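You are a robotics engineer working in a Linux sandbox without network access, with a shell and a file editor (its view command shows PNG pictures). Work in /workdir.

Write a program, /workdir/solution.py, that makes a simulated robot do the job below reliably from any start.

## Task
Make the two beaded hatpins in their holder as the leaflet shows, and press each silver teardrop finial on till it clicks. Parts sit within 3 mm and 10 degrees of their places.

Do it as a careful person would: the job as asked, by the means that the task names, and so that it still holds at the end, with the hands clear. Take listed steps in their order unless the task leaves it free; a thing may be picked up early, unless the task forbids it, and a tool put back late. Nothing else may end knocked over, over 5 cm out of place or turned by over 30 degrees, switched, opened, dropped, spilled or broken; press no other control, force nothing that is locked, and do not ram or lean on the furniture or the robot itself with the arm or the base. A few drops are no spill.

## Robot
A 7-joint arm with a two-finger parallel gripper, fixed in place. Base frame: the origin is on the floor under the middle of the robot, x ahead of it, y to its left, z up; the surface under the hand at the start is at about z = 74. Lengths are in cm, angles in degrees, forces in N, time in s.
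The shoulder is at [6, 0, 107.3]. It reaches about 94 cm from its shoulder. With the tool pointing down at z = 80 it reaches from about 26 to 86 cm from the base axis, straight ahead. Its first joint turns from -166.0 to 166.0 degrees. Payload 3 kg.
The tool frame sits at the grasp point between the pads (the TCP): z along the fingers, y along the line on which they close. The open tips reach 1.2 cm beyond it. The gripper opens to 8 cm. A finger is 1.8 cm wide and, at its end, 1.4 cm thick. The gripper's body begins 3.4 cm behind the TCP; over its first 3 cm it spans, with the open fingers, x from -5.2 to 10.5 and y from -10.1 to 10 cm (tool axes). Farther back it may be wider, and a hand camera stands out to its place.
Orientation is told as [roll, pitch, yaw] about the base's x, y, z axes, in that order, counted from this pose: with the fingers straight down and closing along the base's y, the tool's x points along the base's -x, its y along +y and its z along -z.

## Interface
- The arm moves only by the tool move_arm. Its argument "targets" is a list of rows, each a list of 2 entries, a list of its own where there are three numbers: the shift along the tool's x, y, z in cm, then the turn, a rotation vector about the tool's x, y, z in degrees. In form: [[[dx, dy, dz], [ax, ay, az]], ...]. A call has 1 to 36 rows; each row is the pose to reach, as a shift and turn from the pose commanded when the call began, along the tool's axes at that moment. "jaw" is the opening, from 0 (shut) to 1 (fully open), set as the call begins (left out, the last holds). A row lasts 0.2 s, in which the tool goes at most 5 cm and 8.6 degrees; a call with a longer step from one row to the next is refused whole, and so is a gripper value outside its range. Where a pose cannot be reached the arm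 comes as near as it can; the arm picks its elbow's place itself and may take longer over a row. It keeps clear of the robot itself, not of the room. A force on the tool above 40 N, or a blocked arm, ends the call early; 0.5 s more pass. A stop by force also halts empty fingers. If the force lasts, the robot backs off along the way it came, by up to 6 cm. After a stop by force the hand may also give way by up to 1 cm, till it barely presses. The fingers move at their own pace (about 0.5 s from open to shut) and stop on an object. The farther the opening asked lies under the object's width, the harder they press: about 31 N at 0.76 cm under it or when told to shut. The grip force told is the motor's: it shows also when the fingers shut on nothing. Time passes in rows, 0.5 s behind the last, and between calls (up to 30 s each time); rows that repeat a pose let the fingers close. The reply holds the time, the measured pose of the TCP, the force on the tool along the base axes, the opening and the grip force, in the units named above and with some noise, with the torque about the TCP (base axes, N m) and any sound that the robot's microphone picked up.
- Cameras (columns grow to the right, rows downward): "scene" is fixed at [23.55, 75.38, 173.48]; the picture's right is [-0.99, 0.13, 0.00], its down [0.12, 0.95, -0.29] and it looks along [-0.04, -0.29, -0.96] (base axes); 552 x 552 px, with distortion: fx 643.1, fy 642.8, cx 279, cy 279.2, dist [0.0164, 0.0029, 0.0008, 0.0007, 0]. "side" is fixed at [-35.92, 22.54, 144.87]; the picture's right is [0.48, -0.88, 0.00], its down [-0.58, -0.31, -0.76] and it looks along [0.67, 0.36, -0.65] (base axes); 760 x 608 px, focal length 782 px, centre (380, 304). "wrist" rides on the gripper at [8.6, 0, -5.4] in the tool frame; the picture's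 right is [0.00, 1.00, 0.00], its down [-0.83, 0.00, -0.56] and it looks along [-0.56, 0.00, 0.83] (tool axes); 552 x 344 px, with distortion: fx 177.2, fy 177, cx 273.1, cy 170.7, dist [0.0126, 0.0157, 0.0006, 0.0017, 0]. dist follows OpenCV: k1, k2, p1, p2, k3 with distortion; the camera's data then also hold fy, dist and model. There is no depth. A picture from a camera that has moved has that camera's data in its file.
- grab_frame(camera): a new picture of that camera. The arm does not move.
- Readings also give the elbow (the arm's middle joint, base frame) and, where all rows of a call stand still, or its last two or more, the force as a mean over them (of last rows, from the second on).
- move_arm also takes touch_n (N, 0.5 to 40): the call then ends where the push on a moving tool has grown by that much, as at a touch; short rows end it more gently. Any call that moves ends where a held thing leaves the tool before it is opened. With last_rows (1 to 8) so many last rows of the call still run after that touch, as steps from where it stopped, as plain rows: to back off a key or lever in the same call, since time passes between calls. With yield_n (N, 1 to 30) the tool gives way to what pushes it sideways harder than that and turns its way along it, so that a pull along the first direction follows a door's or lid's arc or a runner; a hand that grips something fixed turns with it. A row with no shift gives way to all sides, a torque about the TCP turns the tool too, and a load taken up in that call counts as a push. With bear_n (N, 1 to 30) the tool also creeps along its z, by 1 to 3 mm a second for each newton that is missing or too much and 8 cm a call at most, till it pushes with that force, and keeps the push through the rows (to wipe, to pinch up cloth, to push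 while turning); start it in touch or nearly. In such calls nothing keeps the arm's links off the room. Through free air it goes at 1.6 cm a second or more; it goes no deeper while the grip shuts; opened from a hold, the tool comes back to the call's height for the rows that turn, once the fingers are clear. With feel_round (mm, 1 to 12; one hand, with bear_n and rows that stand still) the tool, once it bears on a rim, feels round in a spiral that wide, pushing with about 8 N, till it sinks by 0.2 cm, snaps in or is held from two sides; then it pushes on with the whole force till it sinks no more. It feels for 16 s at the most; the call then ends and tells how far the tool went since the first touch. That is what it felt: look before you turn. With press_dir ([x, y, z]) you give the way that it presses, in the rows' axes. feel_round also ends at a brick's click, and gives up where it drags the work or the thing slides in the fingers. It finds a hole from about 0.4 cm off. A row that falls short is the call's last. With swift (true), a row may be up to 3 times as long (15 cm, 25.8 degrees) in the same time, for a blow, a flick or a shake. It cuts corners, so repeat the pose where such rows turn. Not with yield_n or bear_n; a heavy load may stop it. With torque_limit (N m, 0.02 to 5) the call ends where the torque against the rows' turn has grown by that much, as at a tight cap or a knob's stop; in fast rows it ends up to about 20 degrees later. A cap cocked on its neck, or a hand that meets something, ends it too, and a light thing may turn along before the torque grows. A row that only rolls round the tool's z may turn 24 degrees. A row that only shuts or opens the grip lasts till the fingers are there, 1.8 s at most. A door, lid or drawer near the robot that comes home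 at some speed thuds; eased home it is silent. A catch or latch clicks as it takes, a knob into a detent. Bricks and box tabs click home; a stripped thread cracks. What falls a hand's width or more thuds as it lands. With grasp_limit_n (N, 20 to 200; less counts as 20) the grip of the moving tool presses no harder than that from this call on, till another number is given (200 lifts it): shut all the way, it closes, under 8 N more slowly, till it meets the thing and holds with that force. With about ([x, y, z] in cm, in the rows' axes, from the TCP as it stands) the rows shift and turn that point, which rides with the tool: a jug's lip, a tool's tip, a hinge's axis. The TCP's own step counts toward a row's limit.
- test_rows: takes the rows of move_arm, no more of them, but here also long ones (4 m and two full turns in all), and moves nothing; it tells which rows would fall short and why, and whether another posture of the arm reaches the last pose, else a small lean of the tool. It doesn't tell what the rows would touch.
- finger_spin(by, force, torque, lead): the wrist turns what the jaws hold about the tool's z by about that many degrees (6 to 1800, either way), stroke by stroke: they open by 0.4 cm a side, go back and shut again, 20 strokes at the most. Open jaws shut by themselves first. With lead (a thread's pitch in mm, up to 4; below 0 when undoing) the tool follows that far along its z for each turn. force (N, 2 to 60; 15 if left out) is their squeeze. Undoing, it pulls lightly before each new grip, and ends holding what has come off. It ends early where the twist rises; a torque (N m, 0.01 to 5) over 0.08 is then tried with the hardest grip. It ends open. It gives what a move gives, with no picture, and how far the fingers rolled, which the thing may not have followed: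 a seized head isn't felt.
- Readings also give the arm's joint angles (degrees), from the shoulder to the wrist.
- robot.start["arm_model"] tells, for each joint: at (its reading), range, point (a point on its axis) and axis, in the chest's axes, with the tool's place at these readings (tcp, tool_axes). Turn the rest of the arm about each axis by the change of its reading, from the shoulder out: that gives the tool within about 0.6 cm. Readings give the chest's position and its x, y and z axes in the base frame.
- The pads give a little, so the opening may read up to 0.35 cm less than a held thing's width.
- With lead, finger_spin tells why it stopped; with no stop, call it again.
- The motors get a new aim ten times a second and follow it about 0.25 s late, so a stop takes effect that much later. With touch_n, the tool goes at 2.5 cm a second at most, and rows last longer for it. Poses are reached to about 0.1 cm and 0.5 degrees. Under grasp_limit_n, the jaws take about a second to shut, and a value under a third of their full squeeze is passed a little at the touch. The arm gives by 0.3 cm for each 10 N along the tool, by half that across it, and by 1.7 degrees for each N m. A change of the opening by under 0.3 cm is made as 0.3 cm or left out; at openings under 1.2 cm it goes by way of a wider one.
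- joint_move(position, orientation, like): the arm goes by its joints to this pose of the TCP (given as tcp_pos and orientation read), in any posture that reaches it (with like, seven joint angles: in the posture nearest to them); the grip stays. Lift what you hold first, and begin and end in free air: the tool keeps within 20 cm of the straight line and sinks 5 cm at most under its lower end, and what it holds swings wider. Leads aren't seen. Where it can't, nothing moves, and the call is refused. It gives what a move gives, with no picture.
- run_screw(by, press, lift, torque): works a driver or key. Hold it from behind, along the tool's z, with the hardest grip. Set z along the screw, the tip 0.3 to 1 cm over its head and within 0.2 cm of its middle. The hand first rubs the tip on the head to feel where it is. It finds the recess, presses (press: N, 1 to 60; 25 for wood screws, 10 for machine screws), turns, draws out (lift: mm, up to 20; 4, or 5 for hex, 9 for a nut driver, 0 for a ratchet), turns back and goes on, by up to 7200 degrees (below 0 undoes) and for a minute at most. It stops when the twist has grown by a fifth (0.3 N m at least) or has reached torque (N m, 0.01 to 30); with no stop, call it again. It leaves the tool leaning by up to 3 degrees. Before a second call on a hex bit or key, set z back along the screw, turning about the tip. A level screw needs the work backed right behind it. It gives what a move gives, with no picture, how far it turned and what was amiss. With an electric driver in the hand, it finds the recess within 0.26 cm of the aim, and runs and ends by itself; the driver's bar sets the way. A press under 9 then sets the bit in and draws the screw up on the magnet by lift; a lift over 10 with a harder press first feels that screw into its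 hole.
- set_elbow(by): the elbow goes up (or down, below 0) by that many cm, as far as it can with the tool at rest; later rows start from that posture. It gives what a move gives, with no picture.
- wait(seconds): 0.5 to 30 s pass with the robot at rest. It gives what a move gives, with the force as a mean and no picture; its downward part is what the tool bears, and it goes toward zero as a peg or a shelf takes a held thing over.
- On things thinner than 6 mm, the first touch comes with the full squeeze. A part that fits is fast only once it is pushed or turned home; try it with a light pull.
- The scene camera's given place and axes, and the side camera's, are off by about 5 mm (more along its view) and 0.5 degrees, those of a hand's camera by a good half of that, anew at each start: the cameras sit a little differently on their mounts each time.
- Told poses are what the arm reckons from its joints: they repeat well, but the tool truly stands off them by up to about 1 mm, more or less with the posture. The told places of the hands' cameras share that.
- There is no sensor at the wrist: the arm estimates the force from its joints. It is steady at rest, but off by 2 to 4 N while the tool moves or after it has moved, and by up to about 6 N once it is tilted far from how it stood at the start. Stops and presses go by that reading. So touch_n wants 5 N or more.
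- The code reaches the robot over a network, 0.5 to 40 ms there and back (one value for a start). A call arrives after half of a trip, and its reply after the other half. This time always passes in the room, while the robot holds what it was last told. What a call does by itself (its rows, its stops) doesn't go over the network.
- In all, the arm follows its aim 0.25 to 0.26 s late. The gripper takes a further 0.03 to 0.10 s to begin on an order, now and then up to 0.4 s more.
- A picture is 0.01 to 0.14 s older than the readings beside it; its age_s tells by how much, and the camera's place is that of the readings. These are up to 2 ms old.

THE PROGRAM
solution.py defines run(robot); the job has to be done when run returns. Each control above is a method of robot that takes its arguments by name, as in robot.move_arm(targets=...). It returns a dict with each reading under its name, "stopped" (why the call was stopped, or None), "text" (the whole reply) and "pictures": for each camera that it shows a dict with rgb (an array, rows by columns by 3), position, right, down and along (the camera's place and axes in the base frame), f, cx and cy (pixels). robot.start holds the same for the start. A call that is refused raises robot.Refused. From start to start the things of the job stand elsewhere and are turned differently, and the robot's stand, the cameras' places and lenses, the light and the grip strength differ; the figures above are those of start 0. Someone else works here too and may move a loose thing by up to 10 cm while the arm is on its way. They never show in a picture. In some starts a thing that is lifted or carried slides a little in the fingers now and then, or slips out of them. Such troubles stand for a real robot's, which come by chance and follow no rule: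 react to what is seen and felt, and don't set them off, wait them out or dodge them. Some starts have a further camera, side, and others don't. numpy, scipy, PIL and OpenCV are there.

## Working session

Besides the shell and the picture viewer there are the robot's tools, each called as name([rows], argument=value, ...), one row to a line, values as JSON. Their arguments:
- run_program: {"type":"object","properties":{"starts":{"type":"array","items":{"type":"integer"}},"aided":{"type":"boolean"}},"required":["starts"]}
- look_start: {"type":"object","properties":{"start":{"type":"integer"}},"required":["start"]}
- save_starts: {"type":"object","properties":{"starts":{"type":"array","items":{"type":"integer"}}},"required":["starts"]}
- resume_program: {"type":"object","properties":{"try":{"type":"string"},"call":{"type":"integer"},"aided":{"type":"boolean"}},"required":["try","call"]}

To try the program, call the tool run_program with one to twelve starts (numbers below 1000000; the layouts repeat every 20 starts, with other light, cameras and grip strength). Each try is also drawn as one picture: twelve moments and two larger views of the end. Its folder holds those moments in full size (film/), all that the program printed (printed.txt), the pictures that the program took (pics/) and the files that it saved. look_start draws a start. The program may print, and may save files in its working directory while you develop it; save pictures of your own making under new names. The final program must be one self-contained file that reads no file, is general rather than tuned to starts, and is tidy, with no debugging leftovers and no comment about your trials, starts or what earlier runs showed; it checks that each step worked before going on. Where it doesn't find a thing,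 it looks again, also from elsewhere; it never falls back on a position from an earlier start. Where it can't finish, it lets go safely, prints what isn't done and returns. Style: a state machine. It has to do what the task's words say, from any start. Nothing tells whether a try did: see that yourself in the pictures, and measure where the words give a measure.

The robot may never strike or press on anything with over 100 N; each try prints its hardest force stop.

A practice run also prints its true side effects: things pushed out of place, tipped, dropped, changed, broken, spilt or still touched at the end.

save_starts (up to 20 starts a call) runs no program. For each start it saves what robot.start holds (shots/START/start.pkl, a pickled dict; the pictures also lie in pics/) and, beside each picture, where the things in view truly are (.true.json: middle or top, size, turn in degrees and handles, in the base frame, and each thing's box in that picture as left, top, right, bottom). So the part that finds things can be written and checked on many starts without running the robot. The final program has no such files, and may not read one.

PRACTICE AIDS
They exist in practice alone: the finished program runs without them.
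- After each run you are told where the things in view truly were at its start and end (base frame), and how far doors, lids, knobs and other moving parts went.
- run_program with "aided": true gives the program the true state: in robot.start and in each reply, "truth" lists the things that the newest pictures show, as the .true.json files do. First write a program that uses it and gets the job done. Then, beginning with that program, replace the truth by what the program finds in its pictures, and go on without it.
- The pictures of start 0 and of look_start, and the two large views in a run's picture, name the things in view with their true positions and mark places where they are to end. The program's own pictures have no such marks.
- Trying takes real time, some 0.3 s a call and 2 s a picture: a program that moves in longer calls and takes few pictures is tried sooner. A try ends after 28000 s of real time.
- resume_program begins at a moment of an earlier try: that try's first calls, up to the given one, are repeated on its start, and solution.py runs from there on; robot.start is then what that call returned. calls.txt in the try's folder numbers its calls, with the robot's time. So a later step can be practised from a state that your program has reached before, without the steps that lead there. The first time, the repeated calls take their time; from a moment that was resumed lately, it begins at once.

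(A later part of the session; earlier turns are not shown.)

run_program(starts=[420,421,422,423,424,425,426,427,428,429], aided=false)

```text
start 420: the program ran to its end; ended at 893 s after 580 calls; force stops 0; side effects: none; picture: runs/055_start420/film.png
truly, at the start (base frame, cm): hatpin middle [41.5, 53.3, 80.8], turned 119.0 degrees; fluted bead middle [24.5, 49.8, 74.4], turned 82.0 degrees; faceted bead middle [29.2, 45.9, 75.0], turned -8.0 degrees; glass pearl middle [14.8, 66.1, 74.7], turned -19.0 degrees; barrel bead middle [25.9, 39.8, 74.8], turned 152.0 degrees; hatpin middle [46.4, 56.0, 80.8], turned 119.0 degrees; barrel bead middle [0.1, 72.2, 74.8], turned -6.0 degrees; fluted bead middle [8.1, 42.0, 74.4], turned 149.0 degrees; faceted bead middle [1.9, 60.4, 75.8], turned -19.0 degrees; glass pearl middle [19.1, 48.7, 74.7], turned -90.0 degrees; teardrop finial middle [52.4, 47.3, 75.4], turned 9.0 degrees; teardrop finial middle [25.0, 66.1, 74.6], turned -176.0 degrees; pin board middle [45.7, 51.7, 75.8], turned 29.0 degrees; hatpin holder middle [24.5, 58.5, 76.8], turned 0.0 degrees
truly, at the end (base frame, cm): hatpin middle [20.9, 58.5, 81.4], turned 162.0 degrees; fluted bead middle [20.8, 58.5, 80.9], turned 83.0 degrees; faceted bead middle [20.8, 58.6, 82.4], turned 23.0 degrees; glass pearl middle [28.1, 58.5, 85.7], turned -8.0 degrees; barrel bead middle [20.9, 58.6, 85.6], turned -177.0 degrees; hatpin middle [28.1, 58.5, 81.4], turned 132.0 degrees; barrel bead middle [28.1, 58.5, 81.3], turned -111.0 degrees; fluted bead middle [28.1, 58.5, 82.5], turned 159.0 degrees; faceted bead middle [28.1, 58.5, 84.0], turned -115.0 degrees; glass pearl middle [20.9, 58.5, 84.1], turned -67.0 degrees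; teardrop finial middle [20.9, 58.5, 87.4], turned -97.0 degrees; teardrop finial middle [28.1, 58.5, 87.4], turned -35.0 degrees; hatpin holder middle [24.5, 58.5, 76.8], turned 0.0 degrees; hatpin leaflet middle [24.0, 81.1, 87.3], turned -2.0 degrees; pin board middle [45.8, 51.6, 75.8], turned 29.0 degrees; bead board middle [4.5, 57.0, 74.6], turned 0.0 degrees
Trouble: the part slipped out of the fingers.
Trouble: the hatpin is not in its place on the left hatpin.
Both hatpins are made, and both finials have clicked.

start 421: the program ran to its end; ended at 1080 s after 668 calls; force stops 0; side effects: none; picture: runs/055_start421/film.png
truly, at the start (base frame, cm): hatpin middle [47.3, 57.6, 80.8], turned 99.0 degrees; fluted bead middle [28.6, 41.5, 74.4], turned -2.0 degrees; faceted bead middle [3.2, 70.8, 75.0], turned 65.0 degrees; glass pearl middle [23.8, 37.0, 74.7], turned -114.0 degrees; barrel bead middle [24.8, 62.1, 74.8], turned -67.0 degrees; hatpin middle [52.8, 58.5, 80.8], turned 99.0 degrees; barrel bead middle [35.9, 35.8, 74.8], turned 141.0 degrees; fluted bead middle [15.7, 37.3, 74.4], turned -177.0 degrees; faceted bead middle [41.6, 41.0, 75.0], turned -37.0 degrees; glass pearl middle [30.7, 61.9, 74.7], turned -136.0 degrees; teardrop finial middle [52.6, 48.0, 75.4], turned -173.0 degrees; teardrop finial middle [41.0, 59.5, 74.6], turned 14.0 degrees; spare green bead middle [4.5, 51.5, 75.8], turned 90.0 degrees; bead board middle [9.5, 52.0, 74.6], turned 0.0 degrees; acorn nut middle [-3.7, 45.2, 75.7], turned 90.0 degrees; hatpin holder middle [29.5, 53.5, 76.8], turned 0.0 degrees
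truly, at the end (base frame, cm): hatpin middle [25.9, 53.5, 81.4], turned 132.0 degrees; fluted bead middle [25.9, 53.5, 80.9], turned 26.0 degrees; faceted bead middle [25.9, 53.5, 82.4], turned 150.0 degrees; glass pearl middle [25.9, 53.4, 84.1], turned -84.0 degrees; barrel bead middle [25.9, 53.4, 85.6], turned -47.0 degrees; hatpin middle [33.1, 53.5, 81.4], turned 104.0 degrees; barrel bead middle [33.1, 53.4, 81.3], turned -178.0 degrees; fluted bead middle [33.0, 53.5, 82.5], turned -175.0 degrees; faceted bead middle [33.1, 53.4, 84.0], turned 9.0 degrees; glass pearl middle [33.0, 53.5, 85.7], turned -153.0 degrees; teardrop finial middle [33.1, 53.5, 87.4], turned 34.0 degrees; teardrop finial middle [25.9, 53.5, 87.4], turned 146.0 degrees; hatpin holder middle [29.5, 53.5, 76.8], turned 0.0 degrees; hatpin leaflet middle [29.6, 75.9, 87.3], turned 0.0 degrees; pin board middle [50.7, 54.7, 75.8], turned 10.0 degrees; bead board middle [9.5, 52.0, 74.6], turned 0.0 degrees
Trouble: the glass pearl has gone from its place.
Trouble: the part slipped out of the fingers.
Trouble: the silver finial is not in its place on the right hatpin.
Both hatpins are made, and both finials have clicked.

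start 422: the program ran to its end; ended at 951 s after 615 calls; force stops 0; side effects: none; picture: runs/055_start422/film.png
truly, at the start (base frame, cm): hatpin middle [38.9, 69.7, 80.8], turned 90.0 degrees; fluted bead middle [-8.5, 46.3, 74.4], turned 8.0 degrees; faceted bead middle [19.7, 48.5, 75.0], turned -118.0 degrees; glass pearl middle [-1.4, 66.9, 75.5], turned -6.0 degrees; barrel bead middle [6.9, 74.3, 74.8], turned -56.0 degrees; hatpin middle [44.5, 69.7, 80.8], turned 90.0 degrees; barrel bead middle [10.8, 57.0, 74.8], turned -90.0 degrees; fluted bead middle [15.8, 72.2, 74.4], turned -14.0 degrees; faceted bead middle [18.2, 54.5, 75.0], turned 29.0 degrees; glass pearl middle [5.0, 68.3, 75.5], turned -86.0 degrees; teardrop finial middle [27.8, 43.6, 74.6], turned -6.0 degrees; teardrop finial middle [37.7, 53.0, 74.6], turned 31.0 degrees; acorn nut middle [-13.7, 49.0, 75.7], turned 90.0 degrees; acorn nut middle [-13.7, 55.2, 75.7], turned 90.0 degrees; acorn nut middle [-17.3, 52.1, 75.7], turned 90.0 degrees; acorn nut middle [-17.3, 58.3, 75.7], turned 90.0 degrees
truly, at the end (base frame, cm): hatpin middle [15.9, 63.5, 81.4], turned 126.0 degrees; fluted bead middle [23.1, 63.6, 82.5], turned -34.0 degrees; faceted bead middle [15.9, 63.5, 82.4], turned -101.0 degrees; glass pearl middle [15.8, 63.5, 84.1], turned -114.0 degrees; barrel bead middle [15.8, 63.5, 85.6], turned -40.0 degrees; hatpin middle [23.1, 63.5, 81.4], turned 159.0 degrees; barrel bead middle [23.1, 63.5, 81.3], turned -92.0 degrees; fluted bead middle [15.9, 63.5, 80.9], turned -20.0 degrees; faceted bead middle [23.0, 63.5, 84.0], turned 40.0 degrees; glass pearl middle [23.1, 63.5, 85.7], turned -96.0 degrees; teardrop finial middle [23.1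, 63.5, 87.4], turned -79.0 degrees; teardrop finial middle [15.9, 63.5, 87.4], turned -69.0 degrees; hatpin holder middle [19.5, 63.5, 76.8], turned 0.0 degrees; hatpin leaflet middle [14.4, 87.0, 87.3], turned 0.0 degrees; pin board middle [41.7, 66.3, 75.8], turned 0.0 degrees; bead board middle [-0.5, 62.0, 74.6], turned 0.0 degrees
Trouble: the black barrel bead has gone from its place.
Both hatpins are made, and both finials have clicked.

start 423: the program ran to its end; ended at 904 s after 597 calls; force stops 0; side effects: none; picture: runs/055_start423/film.png
truly, at the start (base frame, cm): hatpin middle [37.7, 64.2, 80.8], turned 86.0 degrees; fluted bead middle [13.4, 59.2, 74.4], turned 151.0 degrees; faceted bead middle [17.9, 59.9, 75.0], turned 25.0 degrees; glass pearl middle [27.8, 76.4, 74.7], turned 76.0 degrees; barrel bead middle [-8.2, 71.6, 74.8], turned 92.0 degrees; hatpin middle [43.3, 63.8, 80.8], turned 86.0 degrees; barrel bead middle [18.6, 55.2, 74.8], turned -22.0 degrees; fluted bead middle [-1.6, 61.7, 75.2], turned -51.0 degrees; faceted bead middle [4.9, 71.2, 75.0], turned -47.0 degrees; glass pearl middle [20.5, 51.6, 74.7], turned -157.0 degrees; teardrop finial middle [40.1, 72.0, 74.6], turned 5.0 degrees; teardrop finial middle [33.8, 72.0, 74.6], turned 74.0 degrees; acorn nut middle [-13.7, 54.0, 75.7], turned 90.0 degrees; acorn nut middle [-17.3, 57.1, 75.7], turned 90.0 degrees; acorn nut middle [-13.7, 60.2, 75.7], turned 90.0 degrees; acorn nut middle [-17.3, 63.3, 75.7], turned 90.0 degrees
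truly, at the end (base frame, cm): hatpin middle [15.9, 68.5, 81.4], turned 130.0 degrees; fluted bead middle [15.9, 68.5, 80.9], turned 164.0 degrees; faceted bead middle [15.8, 68.5, 82.4], turned 35.0 degrees; glass pearl middle [23.1, 68.5, 85.7], turned 75.0 degrees; barrel bead middle [15.9, 68.6, 85.6], turned 22.0 degrees; hatpin middle [23.1, 68.5, 81.4], turned 96.0 degrees; barrel bead middle [23.1, 68.5, 81.3], turned -8.0 degrees; fluted bead middle [23.1, 68.6, 82.5], turned -112.0 degrees; faceted bead middle [23.1, 68.5, 84.0], turned -76.0 degrees; glass pearl middle [15.9, 68.6, 84.1], turned -135.0 degrees; teardrop finial middle [23.1, 68.5, 87.4], turned -94.0 degrees; teardrop finial middle [15.9, 68.5, 87.4], turned -144.0 degrees; hatpin holder middle [19.5, 68.5, 76.8], turned 0.0 degrees; hatpin leaflet middle [25.3, 91.8, 87.3], turned 0.0 degrees; pin board middle [40.2, 60.7, 75.8], turned -4.0 degrees; bead board middle [0.0, 56.6, 74.6], turned -2.0 degrees
Both hatpins are made, and both finials have clicked.

start 424: the program ran to its end; ended at 935 s after 579 calls; force stops 0; side effects: none; picture: runs/055_start424/film.png
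truly, at the start (base frame, cm): hatpin middle [73.8, 23.8, 80.8], turned 47.0 degrees; fluted bead middle [53.1, 40.6, 74.4], turned 87.0 degrees; faceted bead middle [59.6, 40.1, 75.0], turned 40.0 degrees; glass pearl middle [48.4, 30.0, 74.7], turned 7.0 degrees; barrel bead middle [48.9, 21.4, 74.8], turned 42.0 degrees; hatpin middle [77.9, 19.9, 80.8], turned 47.0 degrees; barrel bead middle [36.4, 41.8, 75.6], turned -107.0 degrees; fluted bead middle [41.2, 41.9, 75.2], turned 25.0 degrees; faceted bead middle [50.4, 53.1, 75.0], turned -23.0 degrees; glass pearl middle [57.7, 43.7, 74.7], turned 62.0 degrees; teardrop finial middle [49.7, 44.7, 75.4], turned -143.0 degrees; teardrop finial middle [58.5, 17.8, 74.6], turned -166.0 degrees
truly, at the end (base frame, cm): hatpin middle [56.1, 33.7, 81.4], turned 81.0 degrees; fluted bead middle [56.1, 33.6, 80.9], turned -22.0 degrees; faceted bead middle [56.1, 33.7, 82.4], turned 59.0 degrees; glass pearl middle [56.1, 33.7, 84.1], turned 64.0 degrees; barrel bead middle [56.1, 33.6, 85.6], turned 57.0 degrees; hatpin middle [61.2, 28.6, 81.4], turned 124.0 degrees; barrel bead middle [61.3, 28.6, 81.3], turned 177.0 degrees; fluted bead middle [61.2, 28.5, 82.5], turned 13.0 degrees; faceted bead middle [61.1, 28.6, 84.0], turned -23.0 degrees; glass pearl middle [61.2, 28.5, 85.7], turned 68.0 degrees; teardrop finial middle [61.2, 28.6, 87.4], turned -91.0 degrees; teardrop finial middle [56.1, 33.7, 87.4], turned 173.0 degrees; hatpin holder middle [58.7, 31.1, 76.8], turned -45.0 degrees; hatpin leaflet middle [74.7, 46.8, 87.3], turned -45.0 degrees; pin board middle [73.5, 19.3, 75.8], turned -43.0 degrees; bead board middle [41.7, 44.6, 74.6], turned -50.0 degrees
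Both hatpins are made, and both finials have clicked.

start 425: the program ran to its end; ended at 852 s after 551 calls; force stops 0; side effects: none; picture: runs/055_start425/film.png
truly, at the start (base frame, cm): hatpin middle [52.0, 18.7, 80.8], turned 58.0 degrees; fluted bead middle [21.7, 50.4, 74.4], turned 104.0 degrees; faceted bead middle [49.7, 44.5, 75.0], turned -134.0 degrees; glass pearl middle [36.1, 48.0, 75.5], turned 112.0 degrees; barrel bead middle [36.3, 35.6, 74.8], turned 70.0 degrees; hatpin middle [56.8, 15.8, 80.8], turned 58.0 degrees; barrel bead middle [30.0, 34.2, 74.8], turned 95.0 degrees; fluted bead middle [38.3, 19.0, 74.4], turned 0.0 degrees; faceted bead middle [41.6, 55.9, 75.0], turned 144.0 degrees; glass pearl middle [18.0, 35.7, 74.7], turned 21.0 degrees; teardrop finial middle [61.5, 10.3, 74.6], turned 157.0 degrees; teardrop finial middle [54.5, 20.1, 75.4], turned 168.0 degrees; pin board middle [52.7, 14.3, 75.8], turned -32.0 degrees; hatpin holder middle [48.1, 34.6, 76.8], turned -45.0 degrees
truly, at the end (base frame, cm): hatpin middle [45.5, 37.2, 81.4], turned 85.0 degrees; fluted bead middle [45.5, 37.1, 80.9], turned 8.0 degrees; faceted bead middle [45.5, 37.1, 82.4], turned -117.0 degrees; glass pearl middle [50.6, 32.0, 85.7], turned 97.0 degrees; barrel bead middle [45.5, 37.2, 85.6], turned 62.0 degrees; hatpin middle [50.6, 32.1, 81.4], turned 48.0 degrees; barrel bead middle [50.6, 32.0, 81.3], turned 91.0 degrees; fluted bead middle [50.6, 32.1, 82.5], turned 18.0 degrees; faceted bead middle [50.6, 32.1, 84.0], turned 158.0 degrees; glass pearl middle [45.5, 37.2, 84.1], turned 17.0 degrees; teardrop finial middle [45.5, 37.2, 87.4], turned -164.0 degrees; teardrop finial middle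 [50.6, 32.1, 87.4], turned -119.0 degrees; hatpin holder middle [48.1, 34.6, 76.8], turned -45.0 degrees; hatpin leaflet middle [69.6, 43.4, 87.3], turned -44.0 degrees; pin board middle [52.6, 14.3, 75.8], turned -32.0 degrees; bead board middle [32.9, 47.7, 74.6], turned -45.0 degrees
Both hatpins are made, and both finials have clicked.

start 426: the program ran to its end; ended at 872 s after 564 calls; force stops 0; side effects: none; picture: runs/055_start426/film.png
truly, at the start (base frame, cm): hatpin middle [42.9, 63.5, 80.8], turned 89.0 degrees; fluted bead middle [19.9, 67.3, 74.4], turned -14.0 degrees; faceted bead middle [12.7, 42.6, 75.0], turned -160.0 degrees; glass pearl middle [46.4, 41.9, 74.7], turned -124.0 degrees; barrel bead middle [-0.5, 53.4, 74.8], turned 64.0 degrees; hatpin middle [48.5, 63.4, 80.8], turned 89.0 degrees; barrel bead middle [28.2, 48.9, 74.8], turned 67.0 degrees; fluted bead middle [35.3, 66.7, 74.4], turned -168.0 degrees; faceted bead middle [6.2, 45.3, 75.0], turned 74.0 degrees; glass pearl middle [29.8, 42.2, 74.7], turned 143.0 degrees; teardrop finial middle [33.8, 44.3, 74.6], turned 35.0 degrees; teardrop finial middle [61.1, 48.4, 74.6], turned -52.0 degrees; acorn nut middle [-3.7, 44.0, 75.7], turned 90.0 degrees; acorn nut middle [-7.3, 47.1, 75.7], turned 90.0 degrees; acorn nut middle [-3.7, 50.2, 75.7], turned 90.0 degrees; acorn nut middle [-7.3, 53.3, 75.7], turned 90.0 degrees
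truly, at the end (base frame, cm): hatpin middle [25.9, 58.5, 81.4], turned 126.0 degrees; fluted bead middle [33.1, 58.4, 82.5], turned -13.0 degrees; faceted bead middle [25.9, 58.4, 82.4], turned -151.0 degrees; glass pearl middle [33.1, 58.5, 85.7], turned -83.0 degrees; barrel bead middle [25.9, 58.5, 85.6], turned 148.0 degrees; hatpin middle [33.1, 58.5, 81.4], turned 158.0 degrees; barrel bead middle [33.0, 58.5, 81.3], turned 92.0 degrees; fluted bead middle [25.8, 58.5, 80.9], turned -178.0 degrees; faceted bead middle [33.1, 58.4, 84.0], turned 73.0 degrees; glass pearl middle [25.9, 58.5, 84.1], turned 176.0 degrees; teardrop finial middle [33.1, 58.5, 87.4], turned -49.0 degrees; teardrop finial middle [25.9, 58.5, 87.4], turned -79.0 degrees; hatpin holder middle [29.5, 58.5, 76.8], turned 0.0 degrees; hatpin leaflet middle [32.2, 80.5, 87.3], turned 0.0 degrees; pin board middle [45.7, 60.0, 75.8], turned -1.0 degrees; bead board middle [9.5, 57.0, 74.6], turned 0.0 degrees
Trouble: the black barrel bead has gone from its place.
Both hatpins are made, and both finials have clicked.

start 427: the program ran to its end; ended at 1030 s after 643 calls; force stops 0; side effects: none; picture: runs/055_start427/film.png
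truly, at the start (base frame, cm): hatpin middle [44.7, 68.5, 80.8], turned 82.0 degrees; fluted bead middle [12.3, 78.1, 74.4], turned 28.0 degrees; faceted bead middle [26.0, 76.8, 75.0], turned -11.0 degrees; glass pearl middle [30.5, 57.3, 74.7], turned 54.0 degrees; barrel bead middle [22.0, 78.1, 74.8], turned 32.0 degrees; hatpin middle [50.2, 67.7, 80.8], turned 82.0 degrees; barrel bead middle [17.2, 78.6, 74.8], turned -160.0 degrees; fluted bead middle [-0.8, 72.3, 74.4], turned -32.0 degrees; faceted bead middle [1.9, 78.7, 75.0], turned 146.0 degrees; glass pearl middle [34.1, 51.6, 74.7], turned -156.0 degrees; teardrop finial middle [49.4, 76.9, 74.6], turned -6.0 degrees; teardrop finial middle [48.1, 73.3, 74.6], turned 101.0 degrees
truly, at the end (base frame, cm): hatpin middle [25.9, 68.5, 81.4], turned 114.0 degrees; fluted bead middle [25.9, 68.5, 80.9], turned 26.0 degrees; faceted bead middle [25.9, 68.4, 82.4], turned -14.0 degrees; glass pearl middle [25.9, 68.5, 84.1], turned 72.0 degrees; barrel bead middle [25.9, 68.5, 85.6], turned 42.0 degrees; hatpin middle [33.1, 68.5, 81.4], turned 145.0 degrees; barrel bead middle [33.1, 68.5, 81.3], turned -149.0 degrees; fluted bead middle [33.1, 68.5, 82.5], turned 79.0 degrees; faceted bead middle [33.1, 68.5, 84.0], turned -174.0 degrees; glass pearl middle [33.1, 68.5, 85.7], turned -124.0 degrees; teardrop finial middle [25.9, 68.5, 87.4], turned -95.0 degrees; teardrop finial middle [33.1, 68.5, 87.4], turned 159.0 degrees; hatpin holder middle [29.5, 68.5, 76.8], turned 0.0 degrees; hatpin leaflet middle [30.8, 91.4, 87.3], turned -1.0 degrees; pin board middle [46.5, 61.1, 75.8], turned -8.0 degrees; bead board middle [9.5, 67.0, 74.6], turned 0.0 degrees
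Trouble: the glass pearl has gone from its place.
Both hatpins are made, and both finials have clicked.

start 428: the program ran to its end; ended at 911 s after 588 calls; force stops 0; side effects: none; picture: runs/055_start428/film.png
truly, at the start (base frame, cm): hatpin middle [44.8, 69.1, 80.8], turned 72.0 degrees; fluted bead middle [0.5, 56.3, 75.2], turned -74.0 degrees; faceted bead middle [-2.7, 80.1, 75.0], turned -66.0 degrees; glass pearl middle [16.0, 44.4, 74.7], turned 154.0 degrees; barrel bead middle [10.4, 73.1, 74.8], turned 73.0 degrees; hatpin middle [50.2, 67.4, 80.8], turned 72.0 degrees; barrel bead middle [21.8, 70.3, 74.8], turned 124.0 degrees; fluted bead middle [-5.1, 66.0, 74.4], turned 117.0 degrees; faceted bead middle [2.5, 50.5, 75.0], turned 65.0 degrees; glass pearl middle [17.2, 49.8, 74.7], turned 167.0 degrees; teardrop finial middle [16.0, 74.0, 74.6], turned 82.0 degrees; teardrop finial middle [22.6, 44.4, 74.6], turned 49.0 degrees; acorn nut middle [-8.7, 49.0, 75.7], turned 90.0 degrees; acorn nut middle [-8.7, 55.2, 75.7], turned 90.0 degrees; spare green bead middle [-0.5, 61.5, 75.8], turned 90.0 degrees; acorn nut middle [-12.3, 52.1, 75.7], turned 90.0 degrees
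truly, at the end (base frame, cm): hatpin middle [20.9, 63.5, 81.4], turned 92.0 degrees; fluted bead middle [28.0, 63.5, 82.5], turned -20.0 degrees; faceted bead middle [20.9, 63.4, 82.4], turned 134.0 degrees; glass pearl middle [20.8, 63.5, 84.1], turned 163.0 degrees; barrel bead middle [20.9, 63.5, 85.6], turned 53.0 degrees; hatpin middle [28.1, 63.5, 81.4], turned 112.0 degrees; barrel bead middle [28.0, 63.6, 81.3], turned 109.0 degrees; fluted bead middle [20.8, 63.5, 80.9], turned 25.0 degrees; faceted bead middle [28.1, 63.4, 84.0], turned 65.0 degrees; glass pearl middle [28.1, 63.5, 85.7], turned 177.0 degrees; teardrop finial middle [20.9, 63.5, 87.4], turned -64.0 degrees; teardrop finial middle [28.1, 63.5, 87.4], turned -49.0 degrees; hatpin holder middle [24.5, 63.5, 76.8], turned 0.0 degrees; hatpin leaflet middle [24.8, 86.7, 87.3], turned 1.0 degrees; pin board middle [46.2, 65.2, 75.8], turned -17.0 degrees; bead board middle [4.5, 62.0, 74.6], turned 0.0 degrees
Both hatpins are made, and both finials have clicked.

start 429: the program ran to its end; ended at 877 s after 550 calls; force stops 0; side effects: none; picture: runs/055_start429/film.png
truly, at the start (base frame, cm): hatpin middle [68.5, 27.1, 80.8], turned 56.0 degrees; fluted bead middle [53.6, 20.2, 74.4], turned -6.0 degrees; faceted bead middle [47.7, 49.1, 75.0], turned -53.0 degrees; glass pearl middle [33.4, 40.0, 75.5], turned -81.0 degrees; barrel bead middle [48.3, 68.4, 74.8], turned 14.0 degrees; hatpin middle [73.1, 23.9, 80.8], turned 56.0 degrees; barrel bead middle [59.8, 14.5, 74.8], turned -32.0 degrees; fluted bead middle [38.1, 45.6, 75.2], turned 179.0 degrees; faceted bead middle [45.7, 20.6, 75.0], turned 174.0 degrees; glass pearl middle [54.2, 46.2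, 74.7], turned -127.0 degrees; teardrop finial middle [59.6, 44.2, 74.6], turned 29.0 degrees; teardrop finial middle [63.4, 8.1, 74.6], turned 135.0 degrees; hatpin holder middle [55.2, 34.6, 76.8], turned -45.0 degrees; pin board middle [69.0, 22.6, 75.8], turned -34.0 degrees; bead board middle [35.1, 41.3, 74.6], turned -47.0 degrees; spare green bead middle [31.3, 44.6, 75.8], turned 43.0 degrees
truly, at the end (base frame, cm): hatpin middle [52.6, 37.2, 81.4], turned 82.0 degrees; fluted bead middle [52.6, 37.1, 80.9], turned 20.0 degrees; faceted bead middle [52.7, 37.2, 82.4], turned -57.0 degrees; glass pearl middle [57.7, 32.1, 85.7], turned -86.0 degrees; barrel bead middle [52.5, 37.2, 85.6], turned -130.0 degrees; hatpin middle [57.7, 32.1, 81.4], turned 52.0 degrees; barrel bead middle [57.7, 32.1, 81.3], turned -4.0 degrees; fluted bead middle [57.8, 32.1, 82.5], turned 103.0 degrees; faceted bead middle [57.7, 32.0, 84.0], turned -171.0 degrees; glass pearl middle [52.6, 37.2, 84.1], turned -118.0 degrees; teardrop finial middle [52.6, 37.2, 87.4], turned -96.0 degrees; teardrop finial middle [57.7, 32.1, 87.4], turned -74.0 degrees; hatpin holder middle [55.2, 34.6, 76.8], turned -45.0 degrees; hatpin leaflet middle [71.1, 50.6, 87.3], turned -45.0 degrees; pin board middle [68.9, 22.7, 75.8], turned -33.0 degrees; bead board middle [35.1, 41.3, 74.6], turned -47.0 degrees
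Both hatpins are made, and both finials have clicked.
```

```bash
cd /workdir && md5sum solution.py hatpin_v11.py && ls runs/055_start420 && grep -n "LEAFLET" -A4 src/h_kit.py | head -20
```

```text
cb495abde5794a5588d6a6fdab9c8822  solution.py
cb495abde5794a5588d6a6fdab9c8822  hatpin_v11.py
calls.txt
film
film.png
pics
printed.txt
solution.py
37:LEAFLET = [(HATPIN, HATPIN), (GOLD, TEAL), (RED, GOLD), (WHITE, PURPLE), (BLACK, WHITE), (FINIAL, FINIAL)]
38-
39-
40-@dataclass(eq=False)
41-class Part:
```

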